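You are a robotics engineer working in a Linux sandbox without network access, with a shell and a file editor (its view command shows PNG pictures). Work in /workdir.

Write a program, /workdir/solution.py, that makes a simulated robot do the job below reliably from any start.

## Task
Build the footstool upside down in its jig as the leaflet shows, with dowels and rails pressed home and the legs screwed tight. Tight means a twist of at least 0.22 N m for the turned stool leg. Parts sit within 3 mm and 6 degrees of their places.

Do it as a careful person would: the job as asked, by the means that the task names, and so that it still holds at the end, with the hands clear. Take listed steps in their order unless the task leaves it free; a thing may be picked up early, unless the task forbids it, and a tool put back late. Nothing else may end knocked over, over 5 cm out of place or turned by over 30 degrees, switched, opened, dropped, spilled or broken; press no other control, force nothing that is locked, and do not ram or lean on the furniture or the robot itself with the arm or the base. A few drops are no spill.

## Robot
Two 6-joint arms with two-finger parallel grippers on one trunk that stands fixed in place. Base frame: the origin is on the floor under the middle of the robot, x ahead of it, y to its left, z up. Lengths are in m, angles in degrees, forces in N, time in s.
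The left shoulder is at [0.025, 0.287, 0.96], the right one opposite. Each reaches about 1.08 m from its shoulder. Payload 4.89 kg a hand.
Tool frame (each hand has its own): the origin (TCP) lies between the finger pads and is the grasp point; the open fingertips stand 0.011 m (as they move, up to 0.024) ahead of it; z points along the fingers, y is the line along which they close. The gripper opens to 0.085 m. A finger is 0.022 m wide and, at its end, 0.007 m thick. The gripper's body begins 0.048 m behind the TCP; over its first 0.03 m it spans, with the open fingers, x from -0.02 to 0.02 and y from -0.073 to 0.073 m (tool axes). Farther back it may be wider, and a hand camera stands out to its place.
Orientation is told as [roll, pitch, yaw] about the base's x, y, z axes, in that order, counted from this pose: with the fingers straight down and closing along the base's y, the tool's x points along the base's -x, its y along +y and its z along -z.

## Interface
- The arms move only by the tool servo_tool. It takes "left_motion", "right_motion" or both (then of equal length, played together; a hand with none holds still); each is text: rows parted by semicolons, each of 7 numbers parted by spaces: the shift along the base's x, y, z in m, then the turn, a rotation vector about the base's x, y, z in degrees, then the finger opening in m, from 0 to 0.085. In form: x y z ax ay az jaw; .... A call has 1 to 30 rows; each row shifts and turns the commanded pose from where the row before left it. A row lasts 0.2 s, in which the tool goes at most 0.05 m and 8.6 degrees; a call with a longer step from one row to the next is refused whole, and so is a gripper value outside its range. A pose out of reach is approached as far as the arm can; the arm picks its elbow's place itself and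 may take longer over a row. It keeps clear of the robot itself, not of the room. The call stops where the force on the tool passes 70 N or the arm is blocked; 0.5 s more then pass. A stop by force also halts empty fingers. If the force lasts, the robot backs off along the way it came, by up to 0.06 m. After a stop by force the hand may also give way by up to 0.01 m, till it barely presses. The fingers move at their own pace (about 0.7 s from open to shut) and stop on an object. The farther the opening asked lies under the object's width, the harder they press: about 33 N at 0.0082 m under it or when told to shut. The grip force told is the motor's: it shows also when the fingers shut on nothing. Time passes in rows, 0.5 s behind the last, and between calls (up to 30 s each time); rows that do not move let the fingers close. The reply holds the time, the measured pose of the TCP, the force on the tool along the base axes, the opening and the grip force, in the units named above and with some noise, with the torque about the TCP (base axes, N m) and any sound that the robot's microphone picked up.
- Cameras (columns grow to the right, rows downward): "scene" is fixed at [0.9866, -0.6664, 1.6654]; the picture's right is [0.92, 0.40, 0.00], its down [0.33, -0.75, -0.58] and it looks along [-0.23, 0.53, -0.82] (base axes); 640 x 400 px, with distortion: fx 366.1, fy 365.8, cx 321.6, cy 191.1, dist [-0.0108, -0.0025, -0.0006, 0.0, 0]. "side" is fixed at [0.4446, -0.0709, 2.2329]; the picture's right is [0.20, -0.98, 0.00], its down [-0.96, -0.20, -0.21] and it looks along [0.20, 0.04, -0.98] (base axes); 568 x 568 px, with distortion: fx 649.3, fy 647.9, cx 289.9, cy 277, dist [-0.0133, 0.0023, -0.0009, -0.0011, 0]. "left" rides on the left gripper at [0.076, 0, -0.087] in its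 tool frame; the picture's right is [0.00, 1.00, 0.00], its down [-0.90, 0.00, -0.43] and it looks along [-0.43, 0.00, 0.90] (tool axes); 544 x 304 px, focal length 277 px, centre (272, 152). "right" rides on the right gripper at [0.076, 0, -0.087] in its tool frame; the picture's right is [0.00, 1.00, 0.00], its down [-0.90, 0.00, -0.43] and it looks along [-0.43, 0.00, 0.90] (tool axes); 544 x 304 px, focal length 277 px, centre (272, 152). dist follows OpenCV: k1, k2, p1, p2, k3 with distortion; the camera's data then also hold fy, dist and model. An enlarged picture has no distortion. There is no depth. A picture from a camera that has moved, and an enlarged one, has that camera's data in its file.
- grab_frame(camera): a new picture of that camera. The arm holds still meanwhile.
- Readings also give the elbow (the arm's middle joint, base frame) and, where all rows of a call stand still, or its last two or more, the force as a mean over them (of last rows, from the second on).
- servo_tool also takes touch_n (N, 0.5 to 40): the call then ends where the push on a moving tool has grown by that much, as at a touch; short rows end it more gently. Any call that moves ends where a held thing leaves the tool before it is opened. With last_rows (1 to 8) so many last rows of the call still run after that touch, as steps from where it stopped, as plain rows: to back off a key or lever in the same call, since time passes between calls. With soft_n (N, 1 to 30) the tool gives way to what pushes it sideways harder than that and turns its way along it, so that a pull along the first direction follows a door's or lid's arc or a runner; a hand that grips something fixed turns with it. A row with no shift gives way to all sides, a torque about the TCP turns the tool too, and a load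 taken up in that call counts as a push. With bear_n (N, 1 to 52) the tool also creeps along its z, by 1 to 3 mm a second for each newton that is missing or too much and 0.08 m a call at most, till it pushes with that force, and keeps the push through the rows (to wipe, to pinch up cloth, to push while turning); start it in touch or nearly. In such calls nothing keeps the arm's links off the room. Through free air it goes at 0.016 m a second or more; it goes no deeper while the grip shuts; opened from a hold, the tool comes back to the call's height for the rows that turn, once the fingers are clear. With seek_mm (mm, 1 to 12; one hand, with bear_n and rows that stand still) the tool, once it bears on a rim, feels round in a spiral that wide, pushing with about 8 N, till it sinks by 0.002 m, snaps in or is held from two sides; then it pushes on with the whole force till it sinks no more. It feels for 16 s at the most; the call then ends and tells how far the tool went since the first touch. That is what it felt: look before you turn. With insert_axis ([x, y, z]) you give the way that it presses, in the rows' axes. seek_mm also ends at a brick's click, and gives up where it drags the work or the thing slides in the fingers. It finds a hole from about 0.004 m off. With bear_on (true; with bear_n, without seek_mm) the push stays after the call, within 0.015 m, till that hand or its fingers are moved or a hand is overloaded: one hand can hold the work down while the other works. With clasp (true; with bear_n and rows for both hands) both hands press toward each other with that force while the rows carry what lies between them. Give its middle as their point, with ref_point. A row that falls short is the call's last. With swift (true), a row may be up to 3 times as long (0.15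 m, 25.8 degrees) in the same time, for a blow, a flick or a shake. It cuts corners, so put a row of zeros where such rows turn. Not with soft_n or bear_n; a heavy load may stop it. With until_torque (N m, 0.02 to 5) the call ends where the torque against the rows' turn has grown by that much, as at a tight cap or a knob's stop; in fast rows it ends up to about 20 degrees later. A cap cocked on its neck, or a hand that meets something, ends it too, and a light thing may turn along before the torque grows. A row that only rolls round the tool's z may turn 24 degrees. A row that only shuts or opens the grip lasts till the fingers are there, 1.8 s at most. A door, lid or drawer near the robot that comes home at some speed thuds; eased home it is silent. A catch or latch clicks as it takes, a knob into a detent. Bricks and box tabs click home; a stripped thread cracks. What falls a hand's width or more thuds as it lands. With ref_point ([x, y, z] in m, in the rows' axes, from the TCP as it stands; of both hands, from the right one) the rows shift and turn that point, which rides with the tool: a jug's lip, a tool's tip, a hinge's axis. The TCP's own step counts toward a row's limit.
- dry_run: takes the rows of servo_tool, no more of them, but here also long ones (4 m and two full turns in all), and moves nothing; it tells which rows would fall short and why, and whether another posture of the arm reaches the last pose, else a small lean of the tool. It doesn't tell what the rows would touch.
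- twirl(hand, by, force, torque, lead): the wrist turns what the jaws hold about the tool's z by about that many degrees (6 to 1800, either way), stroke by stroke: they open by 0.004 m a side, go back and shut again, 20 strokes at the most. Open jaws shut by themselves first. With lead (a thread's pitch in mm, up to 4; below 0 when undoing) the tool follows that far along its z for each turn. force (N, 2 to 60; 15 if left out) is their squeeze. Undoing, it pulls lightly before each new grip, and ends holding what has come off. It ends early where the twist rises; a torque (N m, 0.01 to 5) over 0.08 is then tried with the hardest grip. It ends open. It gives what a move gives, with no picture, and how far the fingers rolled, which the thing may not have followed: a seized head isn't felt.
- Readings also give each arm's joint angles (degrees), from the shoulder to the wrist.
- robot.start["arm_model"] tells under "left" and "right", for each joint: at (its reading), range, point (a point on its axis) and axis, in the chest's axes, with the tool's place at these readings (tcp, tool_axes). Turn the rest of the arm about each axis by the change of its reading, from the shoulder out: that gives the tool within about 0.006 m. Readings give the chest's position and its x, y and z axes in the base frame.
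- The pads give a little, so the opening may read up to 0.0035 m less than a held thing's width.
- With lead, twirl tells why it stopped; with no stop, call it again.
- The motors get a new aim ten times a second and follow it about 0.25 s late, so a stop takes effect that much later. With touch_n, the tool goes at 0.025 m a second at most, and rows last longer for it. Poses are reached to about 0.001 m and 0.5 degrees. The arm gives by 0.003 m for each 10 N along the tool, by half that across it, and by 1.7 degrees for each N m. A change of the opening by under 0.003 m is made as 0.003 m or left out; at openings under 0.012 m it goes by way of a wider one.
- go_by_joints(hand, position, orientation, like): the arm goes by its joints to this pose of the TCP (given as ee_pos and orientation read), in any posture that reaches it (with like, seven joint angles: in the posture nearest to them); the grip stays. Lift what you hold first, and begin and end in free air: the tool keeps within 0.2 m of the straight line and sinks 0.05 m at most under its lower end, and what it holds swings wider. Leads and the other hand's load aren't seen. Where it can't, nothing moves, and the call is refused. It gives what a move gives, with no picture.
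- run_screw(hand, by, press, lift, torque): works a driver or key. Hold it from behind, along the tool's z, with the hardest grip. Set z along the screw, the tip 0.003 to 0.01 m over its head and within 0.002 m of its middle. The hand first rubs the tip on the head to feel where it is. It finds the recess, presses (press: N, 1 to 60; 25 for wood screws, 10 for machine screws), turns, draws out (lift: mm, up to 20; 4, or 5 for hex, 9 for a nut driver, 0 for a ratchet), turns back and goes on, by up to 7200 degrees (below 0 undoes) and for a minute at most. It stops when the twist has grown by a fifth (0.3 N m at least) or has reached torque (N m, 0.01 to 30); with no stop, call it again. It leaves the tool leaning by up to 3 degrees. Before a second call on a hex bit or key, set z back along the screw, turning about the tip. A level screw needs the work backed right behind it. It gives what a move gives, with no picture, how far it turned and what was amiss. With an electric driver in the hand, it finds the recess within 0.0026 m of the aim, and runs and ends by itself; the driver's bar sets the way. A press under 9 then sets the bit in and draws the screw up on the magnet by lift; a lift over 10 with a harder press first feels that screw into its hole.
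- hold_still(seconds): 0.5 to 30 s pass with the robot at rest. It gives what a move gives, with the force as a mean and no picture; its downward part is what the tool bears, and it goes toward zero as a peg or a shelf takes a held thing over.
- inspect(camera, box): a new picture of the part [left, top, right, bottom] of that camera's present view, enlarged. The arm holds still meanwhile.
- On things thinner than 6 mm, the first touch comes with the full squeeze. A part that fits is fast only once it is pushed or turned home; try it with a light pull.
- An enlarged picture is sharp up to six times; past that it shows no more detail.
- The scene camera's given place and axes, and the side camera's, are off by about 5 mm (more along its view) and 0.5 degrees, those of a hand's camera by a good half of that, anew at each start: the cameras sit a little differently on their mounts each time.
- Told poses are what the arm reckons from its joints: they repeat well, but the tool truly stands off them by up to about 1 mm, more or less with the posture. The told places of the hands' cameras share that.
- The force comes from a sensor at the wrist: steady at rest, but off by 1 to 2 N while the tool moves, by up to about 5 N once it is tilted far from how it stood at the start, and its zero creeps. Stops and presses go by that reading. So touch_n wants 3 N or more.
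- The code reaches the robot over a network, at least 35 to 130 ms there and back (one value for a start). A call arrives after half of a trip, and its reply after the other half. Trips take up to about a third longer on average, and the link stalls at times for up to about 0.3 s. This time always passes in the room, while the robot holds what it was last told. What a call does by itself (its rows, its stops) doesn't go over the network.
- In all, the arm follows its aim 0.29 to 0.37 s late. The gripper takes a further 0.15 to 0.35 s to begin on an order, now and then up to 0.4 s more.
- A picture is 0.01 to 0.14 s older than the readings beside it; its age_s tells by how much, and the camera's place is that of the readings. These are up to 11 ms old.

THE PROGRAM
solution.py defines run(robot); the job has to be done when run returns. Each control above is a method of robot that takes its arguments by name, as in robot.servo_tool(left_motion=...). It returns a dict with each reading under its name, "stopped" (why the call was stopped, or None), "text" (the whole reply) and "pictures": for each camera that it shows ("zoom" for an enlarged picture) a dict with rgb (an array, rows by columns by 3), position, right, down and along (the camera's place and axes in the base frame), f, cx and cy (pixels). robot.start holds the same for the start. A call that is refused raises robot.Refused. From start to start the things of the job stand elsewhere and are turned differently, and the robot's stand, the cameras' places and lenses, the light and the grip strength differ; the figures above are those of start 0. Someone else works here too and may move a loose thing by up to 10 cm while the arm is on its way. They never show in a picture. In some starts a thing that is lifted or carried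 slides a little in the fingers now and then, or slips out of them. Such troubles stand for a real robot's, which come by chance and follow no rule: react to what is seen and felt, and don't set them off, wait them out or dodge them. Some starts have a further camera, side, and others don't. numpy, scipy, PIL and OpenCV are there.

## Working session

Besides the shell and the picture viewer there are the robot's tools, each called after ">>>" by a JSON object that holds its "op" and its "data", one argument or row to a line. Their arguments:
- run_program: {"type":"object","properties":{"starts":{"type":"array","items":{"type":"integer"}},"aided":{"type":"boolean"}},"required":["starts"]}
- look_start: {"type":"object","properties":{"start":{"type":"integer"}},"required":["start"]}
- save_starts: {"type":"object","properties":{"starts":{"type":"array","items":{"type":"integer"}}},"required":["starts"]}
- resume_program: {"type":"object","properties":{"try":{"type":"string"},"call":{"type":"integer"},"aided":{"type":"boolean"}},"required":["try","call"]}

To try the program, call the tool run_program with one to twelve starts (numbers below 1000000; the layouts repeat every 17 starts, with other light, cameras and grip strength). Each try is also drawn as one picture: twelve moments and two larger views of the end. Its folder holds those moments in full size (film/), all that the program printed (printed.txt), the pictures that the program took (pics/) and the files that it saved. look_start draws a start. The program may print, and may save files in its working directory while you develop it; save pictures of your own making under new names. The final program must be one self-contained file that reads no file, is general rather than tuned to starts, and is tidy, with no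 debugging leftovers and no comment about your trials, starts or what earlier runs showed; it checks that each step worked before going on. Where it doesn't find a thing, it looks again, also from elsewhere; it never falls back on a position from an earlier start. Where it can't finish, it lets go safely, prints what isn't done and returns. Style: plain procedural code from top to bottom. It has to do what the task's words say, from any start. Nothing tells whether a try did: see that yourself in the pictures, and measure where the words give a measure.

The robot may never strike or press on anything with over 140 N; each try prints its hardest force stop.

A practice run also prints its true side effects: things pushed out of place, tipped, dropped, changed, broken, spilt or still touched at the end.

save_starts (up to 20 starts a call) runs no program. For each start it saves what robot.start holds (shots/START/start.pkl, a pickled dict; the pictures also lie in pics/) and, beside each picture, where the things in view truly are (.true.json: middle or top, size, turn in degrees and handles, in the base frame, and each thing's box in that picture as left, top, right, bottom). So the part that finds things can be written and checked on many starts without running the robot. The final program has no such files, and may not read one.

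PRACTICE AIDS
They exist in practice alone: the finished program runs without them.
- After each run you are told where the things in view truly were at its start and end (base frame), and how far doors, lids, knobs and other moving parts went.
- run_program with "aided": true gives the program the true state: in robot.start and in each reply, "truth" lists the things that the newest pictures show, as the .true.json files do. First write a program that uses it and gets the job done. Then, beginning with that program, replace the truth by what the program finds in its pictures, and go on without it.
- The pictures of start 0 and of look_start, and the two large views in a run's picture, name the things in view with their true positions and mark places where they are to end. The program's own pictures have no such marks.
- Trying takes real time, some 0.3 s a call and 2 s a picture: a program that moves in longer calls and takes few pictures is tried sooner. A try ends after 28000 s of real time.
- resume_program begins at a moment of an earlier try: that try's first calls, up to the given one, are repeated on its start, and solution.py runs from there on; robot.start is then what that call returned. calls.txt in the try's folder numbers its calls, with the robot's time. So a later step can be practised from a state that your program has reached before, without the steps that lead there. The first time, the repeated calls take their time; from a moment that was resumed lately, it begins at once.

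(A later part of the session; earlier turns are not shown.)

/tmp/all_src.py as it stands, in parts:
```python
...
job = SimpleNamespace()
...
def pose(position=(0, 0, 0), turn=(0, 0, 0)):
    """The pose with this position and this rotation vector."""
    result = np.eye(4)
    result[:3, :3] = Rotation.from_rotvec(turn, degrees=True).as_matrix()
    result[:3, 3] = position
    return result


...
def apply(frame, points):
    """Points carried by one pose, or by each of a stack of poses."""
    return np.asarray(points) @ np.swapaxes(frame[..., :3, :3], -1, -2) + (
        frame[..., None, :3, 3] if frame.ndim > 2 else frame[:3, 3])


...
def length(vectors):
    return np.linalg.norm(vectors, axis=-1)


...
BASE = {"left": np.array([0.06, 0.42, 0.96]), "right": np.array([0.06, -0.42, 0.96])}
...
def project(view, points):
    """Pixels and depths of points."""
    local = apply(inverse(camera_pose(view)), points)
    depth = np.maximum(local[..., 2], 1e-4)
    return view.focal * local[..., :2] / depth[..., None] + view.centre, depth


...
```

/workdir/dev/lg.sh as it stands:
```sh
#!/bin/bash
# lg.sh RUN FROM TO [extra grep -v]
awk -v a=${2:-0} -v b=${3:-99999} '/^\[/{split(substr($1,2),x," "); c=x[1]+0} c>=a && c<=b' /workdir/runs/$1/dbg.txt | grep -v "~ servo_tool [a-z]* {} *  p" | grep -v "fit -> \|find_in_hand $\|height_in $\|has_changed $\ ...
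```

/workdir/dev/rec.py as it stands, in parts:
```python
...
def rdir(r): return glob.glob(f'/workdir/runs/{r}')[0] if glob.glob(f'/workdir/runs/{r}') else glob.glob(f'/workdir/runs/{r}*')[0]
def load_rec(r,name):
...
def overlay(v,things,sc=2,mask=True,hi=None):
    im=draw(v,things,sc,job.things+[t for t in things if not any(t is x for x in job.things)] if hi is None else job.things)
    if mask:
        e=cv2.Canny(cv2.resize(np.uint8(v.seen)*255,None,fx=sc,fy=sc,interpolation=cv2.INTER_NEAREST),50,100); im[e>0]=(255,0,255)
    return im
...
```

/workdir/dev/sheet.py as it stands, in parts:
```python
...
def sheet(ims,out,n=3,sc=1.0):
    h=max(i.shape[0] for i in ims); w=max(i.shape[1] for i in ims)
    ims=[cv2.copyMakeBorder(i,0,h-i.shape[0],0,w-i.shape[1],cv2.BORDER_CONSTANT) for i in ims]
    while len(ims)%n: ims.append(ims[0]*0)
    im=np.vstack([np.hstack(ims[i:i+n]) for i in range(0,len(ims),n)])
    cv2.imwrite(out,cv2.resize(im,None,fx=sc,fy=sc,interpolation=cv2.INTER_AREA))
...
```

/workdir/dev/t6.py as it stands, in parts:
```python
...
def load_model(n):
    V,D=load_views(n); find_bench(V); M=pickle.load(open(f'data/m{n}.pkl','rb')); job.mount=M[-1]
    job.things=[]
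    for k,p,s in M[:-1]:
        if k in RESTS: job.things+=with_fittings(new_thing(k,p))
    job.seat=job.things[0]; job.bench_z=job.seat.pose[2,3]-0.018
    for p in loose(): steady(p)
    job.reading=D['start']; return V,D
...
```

```bash
cd /workdir; dev/lg.sh 016_start12 216 250 "height_in"; export OMP_NUM_THREADS=1 OPENBLAS_NUM_THREADS=1; cd dev; python - <<'E'
from rec import *
V,R=load_rec('016_start12',sorted(glob.glob(rdir('016_start12')+'/rec/*stock*'))[-1])
ims=[]
for v in V[:4]:
    p=project(v,np.array([0.882,-0.215,0.745]))[0]; im=overlay(v,job.things,3,False); x,y=np.int32(p*3); im=cv2.copyMakeBorder(im,200,200,200,200,0)
    ims.append(im[y:y+400,x:x+400])
sheet(ims,'/workdir/v/a.png',4)
E
```

```text
[216 t=456]   ~ right {} STOP:row 12: the held thing left the tool; the commanded pose is now the measured one ['heard: thud'] p (833.3,-233.3,913.0) F (0.8,-0.5,-0.6) M [0.05 0.09 0.  ] w (0.0)
[216 t=456] set_in TROUBLE a dowel slipped out of the fingers
[216 t=456] clear_hands 
[216 t=456] look_again (826.8,-231.8,887.8)
[224 t=471]   take_stock 4
[224 t=471] look_again -> missing []
   leg(798.9,-375.0,815.5) z[-0.  0.  1.] 
   block(727.4,-330.5,756.0) z[-0.  0.  1.] truth(727.0,-331.0,756.0) tilt 0 yaw -110.0
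   block(1008.9,-302.7,756.0) z[-0.  0.  1.] truth(1009.0,-302.0,756.0) tilt 0 yaw 72.0
   dowel(947.0,-74.1,755.5) z[-0.  0.  1.] truth(947.0,-74.0,755.0) tilt 0 yaw 16.0
   dowel(881.7,-215.4,745.5) z[ 0.416  0.909 -0.   ] truth(882.0,-215.0,745.0) tilt 90 yaw -24.0
[224 t=471] === STEP {'dowel': 5, 'long rail': 0, 'short rail': 0, 'block': 0, 'leg': 0}
[224 t=471] pick right dowel(947.0,-74.1,755.5) z[-0.  0.  1.] truth(947.0,-74.0,755.0) tilt 0 yaw 16.0 grip(cost 1.0 tilt 15 p(-6.3,0.0,25.5) lean 0) cost 2.7 goal (690.5,20.2,761.2)
[227 t=484]   ~ right {'touch_n': 5}   p (937.8,-76.5,793.4) F (-0.6,0.5,-1.0) M [-0.06 -0.12  0.03] w (18.0)
[228 t=486]   ~ right {'touch_n': 5}   p (941.5,-75.3,780.3) F (0.3,1.0,-0.5) M [-0.14  0.04  0.  ] w (18.0)
[230 t=489] pick -> width (10.0) look s0.66 n60 moved (0.4,0.6,-0.0)
[230 t=489] set_in dowel (690.5,20.2,761.2)
[233 t=500]   post_watcher -> True (565.1,237.6,876.5)
[235 t=500]   stool_views -> corr (0.0,0.0,0.0) (-0.2,-0.2,0.2) seat (789.9,-50.5,758.6) yaw -0.14
[235 t=500]   find_in_hand -> dowel(689.3,19.3,789.2) z[-0.002 -0.003  1.   ] truth(689.0,19.0,788.0) tilt 0 yaw 33.0 off (-0.5,-0.1,1.7) (-0.0,0.1,0.0) [1: s0.66 f0.76 n38]
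[239 t=503]   stool_views -> corr (0.0,0.0,0.0) (0.3,0.1,0.4) seat (790.1,-50.1,758.6) yaw -0.23
[239 t=503]   find_in_hand -> dowel(690.8,19.9,779.4) z[-0.006 -0.005  1.   ] truth(691.0,20.0,778.0) tilt 0 yaw 32.0 off (-0.2,-0.0,1.3) (-0.0,0.3,0.0) [1: s0.63 f0.81 n37]
[241 t=509]   ~ right {'touch_n': 7} STOP:row 14: touch  p (685.7,17.3,791.1) F (0.9,0.3,-1.2) M [-0.03 -0.07  0.03] w (10.0)
[243 t=509]   stool_views -> corr (0.0,0.0,0.0) (-0.1,-0.0,0.8) seat (789.9,-50.7,758.3) yaw -0.31
[245 t=513] set_in -> dowel(690.3,19.9,766.8) z[0. 0. 1.] truth(690.0,20.0,766.0) tilt 1 yaw 32.0
[245 t=513] press dowel 34
[248 t=523]   ~ right {'touch_n': 34} STOP:row 28: touch ['heard: snap'] p (691.6,20.3,800.1) F (-0.2,0.4,2.1) M [-0.06  0.06  0.  ] w (0.0)
[249 t=524]   post_watcher -> True (565.0,237.7,876.4)
```

View /workdir/v/a.png

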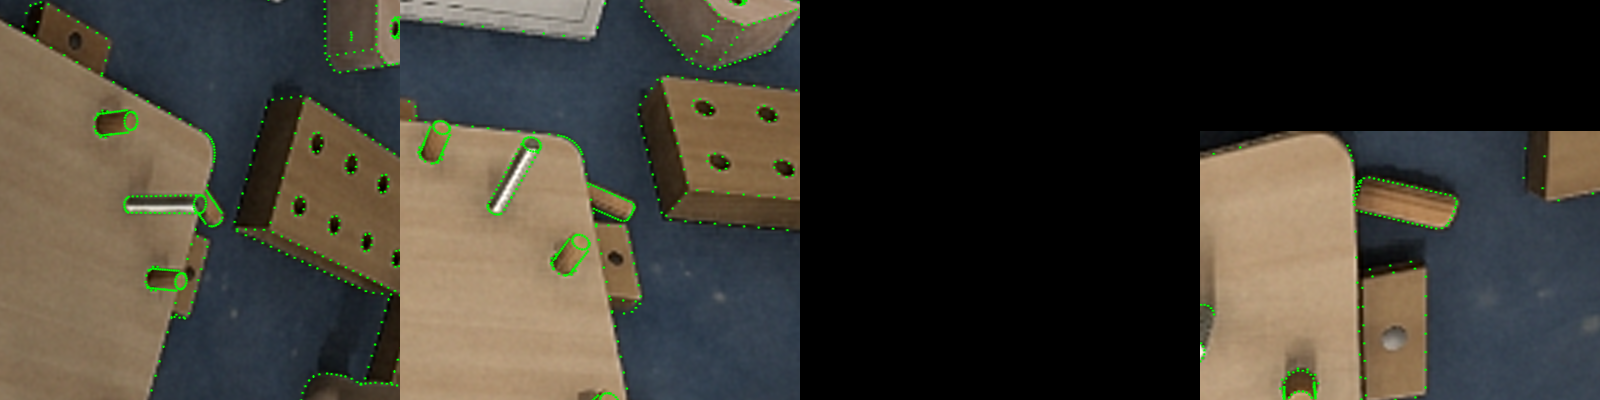

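```bash
cd /workdir; export OMP_NUM_THREADS=1 OPENBLAS_NUM_THREADS=1; cat dev/t6.py; cat dev/t8.py; cd dev; python t8.py "[(14,'dowel',(0.923,-0.146))]" | head -30
```

```text
"""Plans a whole build offline on a layout's model."""
import sys; sys.path.insert(0,'dev')
import lib
from lib import *
def load_model(n):
    V,D=load_views(n); find_bench(V); M=pickle.load(open(f'data/m{n}.pkl','rb')); job.mount=M[-1]
    job.things=[]
    for k,p,s in M[:-1]:
        if k in RESTS: job.things+=with_fittings(new_thing(k,p))
    job.seat=job.things[0]; job.bench_z=job.seat.pose[2,3]-0.018
    for p in loose(): steady(p)
    job.reading=D['start']; return V,D
OUT=[]
def desc(plan):
    g=plan.grip.pose; tilt=np.degrees(np.arccos(np.clip(-g[2,2],-1,1))); sk=length(twist_of(plan.grip.askew)[3:])
    return '%s%s%.0f%s%s:%.1f'%(plan.part.kind[0],plan.hand[0].upper(),tilt,'~%.0f'%sk if sk>1 else '','' if plan.grip.for_fitting else '!',plan.cost)
def _pick(plan): OUT.append(desc(plan)); job.cur=plan
def _put(goal): job.cur.part.pose=goal; OUT[-1]='('+OUT[-1]+' to %.2f,%.2f%s)'%(*goal[:2,3],'' if abs(goal[2,2])>0.9 else ' lying')
def _set(place,goal): place.part=job.cur.part; place.part.pose=job.seat.pose@place.local
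def _finish(place,hand=None):
    goal=job.seat.pose@place.local
    if place.kind=='leg':
        h,s=plan_strokes(place.part,goal); OUT[-1]+='/%s%.0f,%d'%(h[0],np.degrees(np.arccos(min(1,-s[0][2,2]))),8*(len(s)-1))
    else:
        spots=[(0.02,-0.012),(-0.02,-0.012),(0,-0.016)] if place.kind=='block' else [(0,0)]
        top=place.part.shape.corners[:,2].max()
        try: h,t=plan_push(apply(goal,[(x,y,top) for x,y in spots]),place.part); OUT[-1]+='/%s%.0f'%(h[0],np.degrees(np.arccos(min(1,-t[2,2]))))
        except Trouble: OUT[-1]+='/NOPUSH'
    place.done=True
def _look(spot):
    if missing('block'):
        t=[t for t in truth(job.D) if t['name']=='bored corner block']
        t=max(t,key=lambda t:min(length(p.pose[:3,3]-t['centre']) for p in loose('block')))
        job.things.append(new_thing('block',pose(t['centre'],(0,0,t['yaw']))))
lib.pick=_pick; lib.put_down=_put; lib.set_in=_set; lib.finish=_finish; lib.look_again=_look
def report(n):
    V,job.D=load_model(n); OUT.clear(); t=time.time(); k=0
    while open_places() and k<45:
        k+=1
        try:
            if not next_step(): OUT.append('STUCK '+open_places()[0].kind); break
        except Trouble as e: OUT.append('TROUBLE '+e.args[0]); break
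    return f'== {n} {time.time()-t:.0f}s '+' '.join(o for o in OUT if len(sys.argv)>2 or ':' not in o or o[0]=='(' or float(o.split(':')[1].split('/')[0])>3.9)
if __name__=='__main__':
    import multiprocessing as mp
    cv2.setNumThreads(1)
    with mp.Pool(2) as p:
        for r in p.imap(report,eval(sys.argv[1])): print(r,flush=True)
import sys; sys.path.insert(0,'dev')
from t6 import *
def why(n,kind,xy,top=8):
    V,job.D=load_model(n); part=min(loose(kind),key=lambda p:length(p.pose[:2,3]-xy)); fixed=without(job.things,*loose())
    rows=[]
    for k,g in enumerate(HANDLING[kind].grips):
        for h in HANDS:
            tools=part.pose@HANDLING[kind].spins@g.askew@g.pose
            j,ok=solve_arm(h,tools); j2,ok2=solve_arm(h,backed(tools,STAND_OFF))
            for i in np.flatnonzero(ok&(tools[:,2,2]<0.1)):
                gaps={t.kind:arm_clearance(h,j[i:i+1],g.opening,[t],other_arm=False)[0] for t in fixed if t.kind in('seat','leaflet','dowel holder','leg holder')}
                gaps['bench']=arm_clearance(h,j[i:i+1],g.opening,[],other_arm=False)[0]
                w=min(gaps,key=lambda k:gaps[k]-1e-6*(k=='bench'))
                rows.append((gaps[w],w,k,h,round(np.degrees(np.arccos(-g.pose[2,2]))),g.for_fitting,round(length(twist_of(g.askew)[3:])),np.degrees(j[i]).round(),bool(ok2[i]),np.degrees(j2[i,2]).round()))
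    print(n,kind,part.pose[:3,3],len(rows))
    for r in sorted(rows,key=lambda r:-r[0])[:top]: print('  %.1f'%(1000*r[0]),*r[1:])
for a in eval(sys.argv[1]): why(*a)Traceback (most recent call last):
  File "/workdir/dev/t8.py", line 17, in <module>
    for a in eval(sys.argv[1]): why(*a)
                                ~~~^^^^
  File "/workdir/dev/t8.py", line 4, in why
    V,job.D=load_model(n); part=min(loose(kind),key=lambda p:length(p.pose[:2,3]-xy)); fixed=without(job.things,*loose())
            ~~~~~~~~~~^^^
  File "/workdir/dev/t6.py", line 6, in load_model
    V,D=load_views(n); find_bench(V); M=pickle.load(open(f'data/m{n}.pkl','rb')); job.mount=M[-1]
                                                    ~~~~^^^^^^^^^^^^^^^^^^^^^^^
FileNotFoundError: [Errno 2] No such file or directory: 'data/m14.pkl'
```

```bash
cd /workdir; export OMP_NUM_THREADS=1 OPENBLAS_NUM_THREADS=1; sed -i 's/STAND_OFF/0.08/' dev/t8.py; python dev/t8.py "[(14,'dowel',(0.923,-0.146)),(3,'block',(1.08,-0.196)),(7,'block',(1.096,-0.163))]" | head -30; python - <<'E'
import sys; sys.path.insert(0,'dev')
from t6 import *
V,D=load_model(14)
for t in job.things:
    if length(t.pose[:2,3]-(0.923,-0.146))<0.15: print(t.kind,t.pose[:3,3],t.pose[:3,0],t.pose[:3,2])
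for n in (3,7):
    V,D=load_model(n)
    for t in job.things:
        if t.kind=='block' and t.pose[0,3]>1.05: print(n,t.pose[:3,3],apply(t.pose,t.shape.corners)[:4,:2], length(apply(t.pose,t.shape.corners)[:4,:2]-BASE['right'][:2]))
E
```

```text
14 dowel [ 0.9226 -0.1457  0.7552] 2663
  0.9 dowel holder 122 right 30 True 0 [ 17.  82.  10.  90. 120. -86.] False 0.0
  0.9 dowel holder 134 right 30 True 0 [ 17.  82.  10.  90. 120.  94.] False 0.0
  0.8 dowel holder 105 right 15 True 0 [ 13.  76.  21.  96. 105. -91.] False 3.0
  0.8 dowel holder 121 right 15 True 0 [ 13.  76.  21.  96. 105.  89.] False 3.0
  0.4 dowel holder 123 left 45 True 0 [ 17.  84.  20. 131.  52. 130.] True 41.0
  0.4 dowel holder 135 left 45 True 0 [ 17.  84.  20. 131.  52. -50.] True 41.0
  0.4 dowel holder 137 left 45 True 0 [ 17.  85.  18. 130.  53. 130.] True 40.0
  0.4 dowel holder 149 left 45 True 0 [ 17.  85.  18. 130.  53. -50.] True 40.0
3 block [ 1.0817 -0.196   0.7555] 14
  8.3 bench 115 right 45 True 12 [ -4.  88.  14. 135.  55. 122.] True 41.0
  8.3 bench 131 right 45 True 12 [ -4.  88.  14. 135.  55. -58.] True 41.0
  2.5 bench 141 right 45 False 8 [  5.  86.  22. 154.  88. 167.] True 50.0
  -6.4 dowel holder 148 right 45 False 8 [  2.  86.  22. 152.  75.  -4.] True 50.0
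  -6.9 leg holder 157 right 55 False 8 [  5.  87.  28. 170.  86. 167.] True 56.0
  -7.0 dowel holder 66 right 45 False 0 [  4.  86.  22. 153.  82.  -8.] True 50.0
  -7.1 dowel holder 149 right 45 False 8 [  5.  86.  22. 154.  88. -13.] True 50.0
  -16.6 dowel holder 169 right 55 False 8 [  5.  87.  28. 170.  86. -13.] True 56.0
7 block [ 1.0962 -0.163   0.7558] 0
stud [ 0.8598 -0.0507  0.7798] [ 1.     -0.0001  0.0009] [-0.0009  0.0002  1.    ]
stop [ 0.8399 -0.1122  0.7458] [ 0.0001  1.     -0.0002] [-0.0009  0.0002  1.    ]
dowel holder [ 0.9146 -0.2257  0.7529] [ 1.     -0.0013  0.0029] [-0.0029 -0.001   1.    ]
leg [ 0.9755 -0.0853  0.8152] [ 0.9998 -0.0175  0.    ] [-0. -0.  1.]
block [ 0.805  -0.2332  0.7557] [0.9062 0.4228 0.    ] [ 0. -0.  1.]
dowel [ 0.8063 -0.1583  0.7552] [ 0.9998 -0.0174 -0.    ] [ 0. -0.  1.]
dowel [ 0.8589 -0.1694  0.7552] [ 0.9999 -0.0172 -0.    ] [0. 0. 1.]
dowel [ 0.8733 -0.1424  0.7552] [ 0.9998 -0.0176  0.    ] [-0.  0.  1.]
dowel [ 0.9226 -0.1457  0.7552] [ 0.9998 -0.0175  0.    ] [-0.  0.  1.]
dowel [ 0.9818 -0.1703  0.7552] [ 0.9998 -0.0174  0.    ] [-0. -0.  1.]
3 [ 1.0817 -0.196   0.7555] [[ 1.0902 -0.1523]
 [ 1.0485 -0.2256]
 [ 1.0962 -0.2125]
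 [ 1.1033 -0.2   ]] [1.0644 1.0074 1.0568 1.0663]
7 [ 1.0962 -0.163   0.7558] [[ 1.069  -0.1277]
 [ 1.0964 -0.2075]
 [ 1.1182 -0.1631]
 [ 1.1135 -0.1494]] [1.0505 1.058  1.0889 1.0877]
```

```bash
cd /workdir; python - <<'E'
import pickle
D=pickle.load(open('/workdir/data/s0.pkl','rb'))
m=D['start']['arm_model']['right']
print(m.keys() if isinstance(m,dict) else type(m))
for j in m['joints'] if 'joints' in m else m: print(j)
E
grep -h "until_torque" runs/016_start17/dbg.txt | wc -l; dev/lg.sh 016_start17 310 345 "stool_views\|touch_n': 5}   p"; dev/lg.sh 016_start17 470 500 "stool_views\|touch_n': 5}   p"
```

```text
dict_keys(['at', 'range', 'point', 'axis', 'slides', 'tcp', 'tool_axes'])
at
range
point
axis
slides
tcp
tool_axes
36
[311 t=620] pick -> width (20.0) look s0.77 n52 moved (-0.0,0.2,0.1)
[311 t=620] set_in long rail (891.5,-0.3,776.1)
[314 t=631]   post_watcher -> True (649.8,64.3,894.2)
[317 t=631]   find_in_hand -> long rail(892.5,-1.7,808.1) z[-0.02   0.005  1.   ] truth(891.0,-1.0,808.0) tilt 0 yaw -90.0 off (-1.1,0.2,-0.8) (-1.2,-0.2,-0.3) [1: s0.74 f0.71 n138]
[322 t=634]   find_in_hand -> long rail(891.1,-0.5,798.5) z[-0.002 -0.004  1.   ] truth(890.0,-1.0,798.0) tilt 1 yaw -90.0 off (-0.8,-0.1,-0.1) (-1.4,-0.2,-0.3) [1: s0.75 f0.71 n146]
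[327 t=637]   find_in_hand -> long rail(891.9,-1.3,797.7) z[ 0.002 -0.     1.   ] truth(891.0,-1.0,797.0) tilt 2 yaw -90.0 off (-1.2,-0.0,-0.4) (-1.5,-0.2,-0.3) [1: s0.74 f0.70 n146]
[329 t=644]   ~ left {'touch_n': 12}   p (892.0,6.8,798.6) F (-3.4,0.2,5.0) M [ 0.05 -0.15 -0.05] w (20.0)
[332 t=644]   height_in -> (1.0) [4: s0.79 f0.82 n126]
[334 t=649] set_in -> long rail(891.6,-0.8,776.7) z[-0.  0.  1.] truth(891.0,0.0,776.0) tilt 0 yaw -90.0
[334 t=649] press long rail 40
[334 t=649] press TROUBLE the left arm has no clear way
[334 t=649] clear_hands 
[334 t=649] look_again (893.8,-4.6,834.8)
[344 t=670]   take_stock 4
[344 t=670]     height_in -> (1.8) [4: s0.79 f0.61 n430]
[344 t=670] look_again -> missing []
   
[344 t=670] === STEP {'dowel': 8, 'long rail': 0, 'short rail': 0, 'block': 0, 'leg': 0}
[344 t=670] press long rail 40
[473 t=920]   find_in_hand -> block(863.5,101.4,821.9) z[0.006 0.004 1.   ] truth(863.0,101.0,821.0) tilt 1 yaw -45.0 off (-0.5,-0.1,-0.3) (-0.3,-0.1,0.0) [1: s0.66 f0.56 n162]
[477 t=923]   find_in_hand -> block(863.5,102.5,822.8) z[-0.004 -0.003  1.   ] truth(863.0,102.0,822.0) tilt 0 yaw -45.0 off (-0.5,-0.0,-0.4) (-0.1,-0.1,-0.0) [1: s0.66 f0.60 n162]
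[479 t=932]   ~ left {'touch_n': 8}   p (864.2,101.2,816.5) F (0.2,-0.2,0.1) M [ 0.04  0.02 -0.01] w (34.7)
[481 t=932]   height_in -> (15.4) [7: s0.73 f0.68 n138]
[483 t=936] set_in -> block(863.5,101.6,789.6) z[-0.  0.  1.] truth(864.0,102.0,773.0) tilt 0 yaw -45.0
[483 t=936]   post_watcher -> True (685.3,-78.4,910.2)
[485 t=936]   height_in -> (0.1) [7: s0.76 f0.66 n156]
[485 t=936] is_home -> True block(864.1,101.9,774.2) z[-0.  0.  1.] truth(864.0,102.0,773.0) tilt 0 yaw -45.0
[485 t=936] === STEP {'dowel': 8, 'long rail': 2, 'short rail': 2, 'block': 1, 'leg': 0}
[485 t=936] pick right block(826.0,-207.2,756.2) z[-0.  0.  1.] truth(825.0,-207.0,756.0) tilt 0 yaw -57.0 grip(cost 0.0 tilt 0 p(-0.0,3.3,26.5) lean 0) cost 1.6 goal (861.0,-100.4,774.2)
[491 t=951] pick -> width (34.7) look s0.70 n98 moved (-0.1,0.2,0.1)
[491 t=951] set_in block (861.0,-100.4,774.2)
[494 t=960]   post_watcher -> True (796.3,142.2,911.1)
[496 t=960]   find_in_hand -> block(863.3,-103.3,832.7) z[-0.001 -0.003  1.   ] truth(863.0,-103.0,832.0) tilt 0 yaw -135.0 off (-0.3,-0.3,-0.2) (-0.0,-0.4,-0.1) [1: s0.70 f0.69 n163]
[500 t=963]   find_in_hand -> block(863.2,-102.7,822.1) z[-0.006  0.005  1.   ] truth(863.0,-102.0,821.0) tilt 0 yaw -135.0 off (-0.1,-0.2,-0.4) (0.1,-0.4,-0.1) [1: s0.70 f0.70 n163]
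```

```bash
cd /workdir; python - <<'E'
import pickle
D=pickle.load(open('/workdir/data/s0.pkl','rb'))
m=D['start']['arm_model']['right']
print(m['at'],m['range'])
E
for s in 17 9 13 1; do echo "--- $s"; grep "is_home ->\|heard\|press [a-z]* [a-z]* *[0-9]" runs/016_start$s/dbg.txt | grep -A2 "press.*rail" | sed -e 's/; the commanded pose.*tool got//' -e 's/ cpu=[0-9]*//' -e 's/the force on the tool changed by as much as was asked/touch/; s/~ servo_tool//' | cut -c1-170 | grep -v "^--" | head -8; done; grep -h "height_in -> (\|height_in -> None \[" runs/016_start{17,9,13,1}/dbg.txt | grep None | cut -c1-100
```

```text
[-17.75, -0.58, 0.0, 108.06, 107.47, 89.95, -17.55] [[-170.0, 170.0], [-95.0, 112.0], [0.0, 0.0], [2.0, 164.0], [-66.0, 273.0], [-170.0, 170.0], [-175.0, 175.0]]
--- 17
[334 t=649] press long rail 40
[344 t=670] press long rail 40
[347 t=682]    right {'touch_n': 40}  ['heard: snap'] p (896.0,-0.5,818.6) F (-6.6,-4.8,37.8) M [-0.05  0.59  0.04] w (0.0)
[352 t=689] is_home -> True long rail(891.4,-0.3,775.8) z[-0.  0.  1.] truth(891.0,0.0,775.0) tilt 0 yaw -90.0
[378 t=740] press long rail 40
[381 t=748]    left {'touch_n': 40} STOP:stopped in row 27 (left hand): touch ['heard: snap'] p (692.4,-2.2,816.1) F (-0.8,0.3,4.5) M [-0.05  0.04 -0.04] w (0.0)
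[385 t=750] is_home -> True long rail(691.7,-1.9,775.8) z[-0.  0.  1.] truth(691.0,0.0,775.0) tilt 0 yaw -90.0
[410 t=799] press short rail 40
--- 9
[335 t=706] press long rail 40
[338 t=715]    left {'touch_n': 40} STOP:stopped in row 30 (left hand): touch ['heard: snap'] p (891.4,101.3,815.0) F (-2.1,-0.8,2.8) M [ 0.02 -0.08  0.02] w (0.0)
[342 t=717] is_home -> True long rail(890.8,99.6,774.6) z[0. 0. 1.] truth(891.0,100.0,775.0) tilt 0 yaw 90.0
[373 t=770] press long rail 40
[376 t=779]    left {'touch_n': 40} STOP:stopped in row 25 (left hand): touch ['heard: snap'] p (691.3,97.1,815.4) F (0.5,0.6,2.9) M [-0.02 -0.08  0.  ] w (0.0)
[380 t=781] is_home -> True long rail(690.6,98.0,774.8) z[0. 0. 1.] truth(691.0,100.0,775.0) tilt 0 yaw -90.0
[404 t=823] press short rail 40
[407 t=837]    left {'touch_n': 40} STOP:stopped in row 30 (left hand): touch ['heard: snap'] p (791.5,-31.1,815.2) F (-2.0,-0.7,2.6) M [ 0.   -0.02  0.02] w (0.0)
--- 13
[325 t=654] press long rail 40
[328 t=664]    left {'touch_n': 40} STOP:stopped in row 29 (left hand): touch ['heard: snap'] p (891.1,100.7,815.6) F (-0.1,1.9,4.6) M [-0.09  0.06  0.01] w (0.0)
[332 t=666] is_home -> True long rail(890.5,99.7,774.9) z[-0.  0.  1.] truth(891.0,99.0,775.0) tilt 0 yaw -90.0
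[358 t=718] press long rail 40
[361 t=727]    left {'touch_n': 40} STOP:stopped in row 24 (left hand): touch ['heard: snap'] p (690.8,98.2,815.7) F (-0.5,0.7,4.7) M [-0.04  0.13  0.02] w (0.0)
[365 t=728] is_home -> True long rail(690.7,98.0,775.1) z[-0.  0.  1.] truth(691.0,99.0,775.0) tilt 0 yaw -90.0
[399 t=778] press short rail 40
[409 t=802] press short rail 40
--- 1
[323 t=669] press long rail 40
[351 t=740] press long rail 40
[354 t=754]    right {'touch_n': 40}  ['heard: snap'] p (893.0,2.7,817.4) F (-8.0,-0.3,35.3) M [-0.2   0.27 -0.04] w (0.0)
[359 t=762] is_home -> True long rail(890.2,0.0,774.5) z[-0.  0.  1.] truth(890.0,0.0,775.0) tilt 0 yaw 90.0
[390 t=818] press long rail 40
[393 t=828]    left {'touch_n': 40} STOP:stopped in row 27 (left hand): touch ['heard: snap'] p (690.2,-1.3,815.3) F (-1.1,1.1,3.5) M [-0.11  0.02  0.  ] w (0.0)
[397 t=830] is_home -> True long rail(690.1,-1.2,774.7) z[-0.  0.  1.] truth(690.0,-1.0,775.0) tilt 0 yaw 90.0
[422 t=878] press short rail 40
[489 t=1000 cpu=52]     height_in -> None [7: s0.28 f0.20 n241]
[489 t=1000 cpu=52]     height_in -> None [7: s0.28 f0.20 n88]
[489 t=1000 cpu=53]     height_in -> None [7: s0.34 f0.20 n218]
[764 t=1600 cpu=65]   height_in -> None [3: s0.61 f0.65 n79]
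[553 t=1049 cpu=50]     height_in -> None [7: s0.20 f0.21 n119]
[553 t=1049 cpu=50]     height_in -> None [7: s0.30 f0.08 n102]
```

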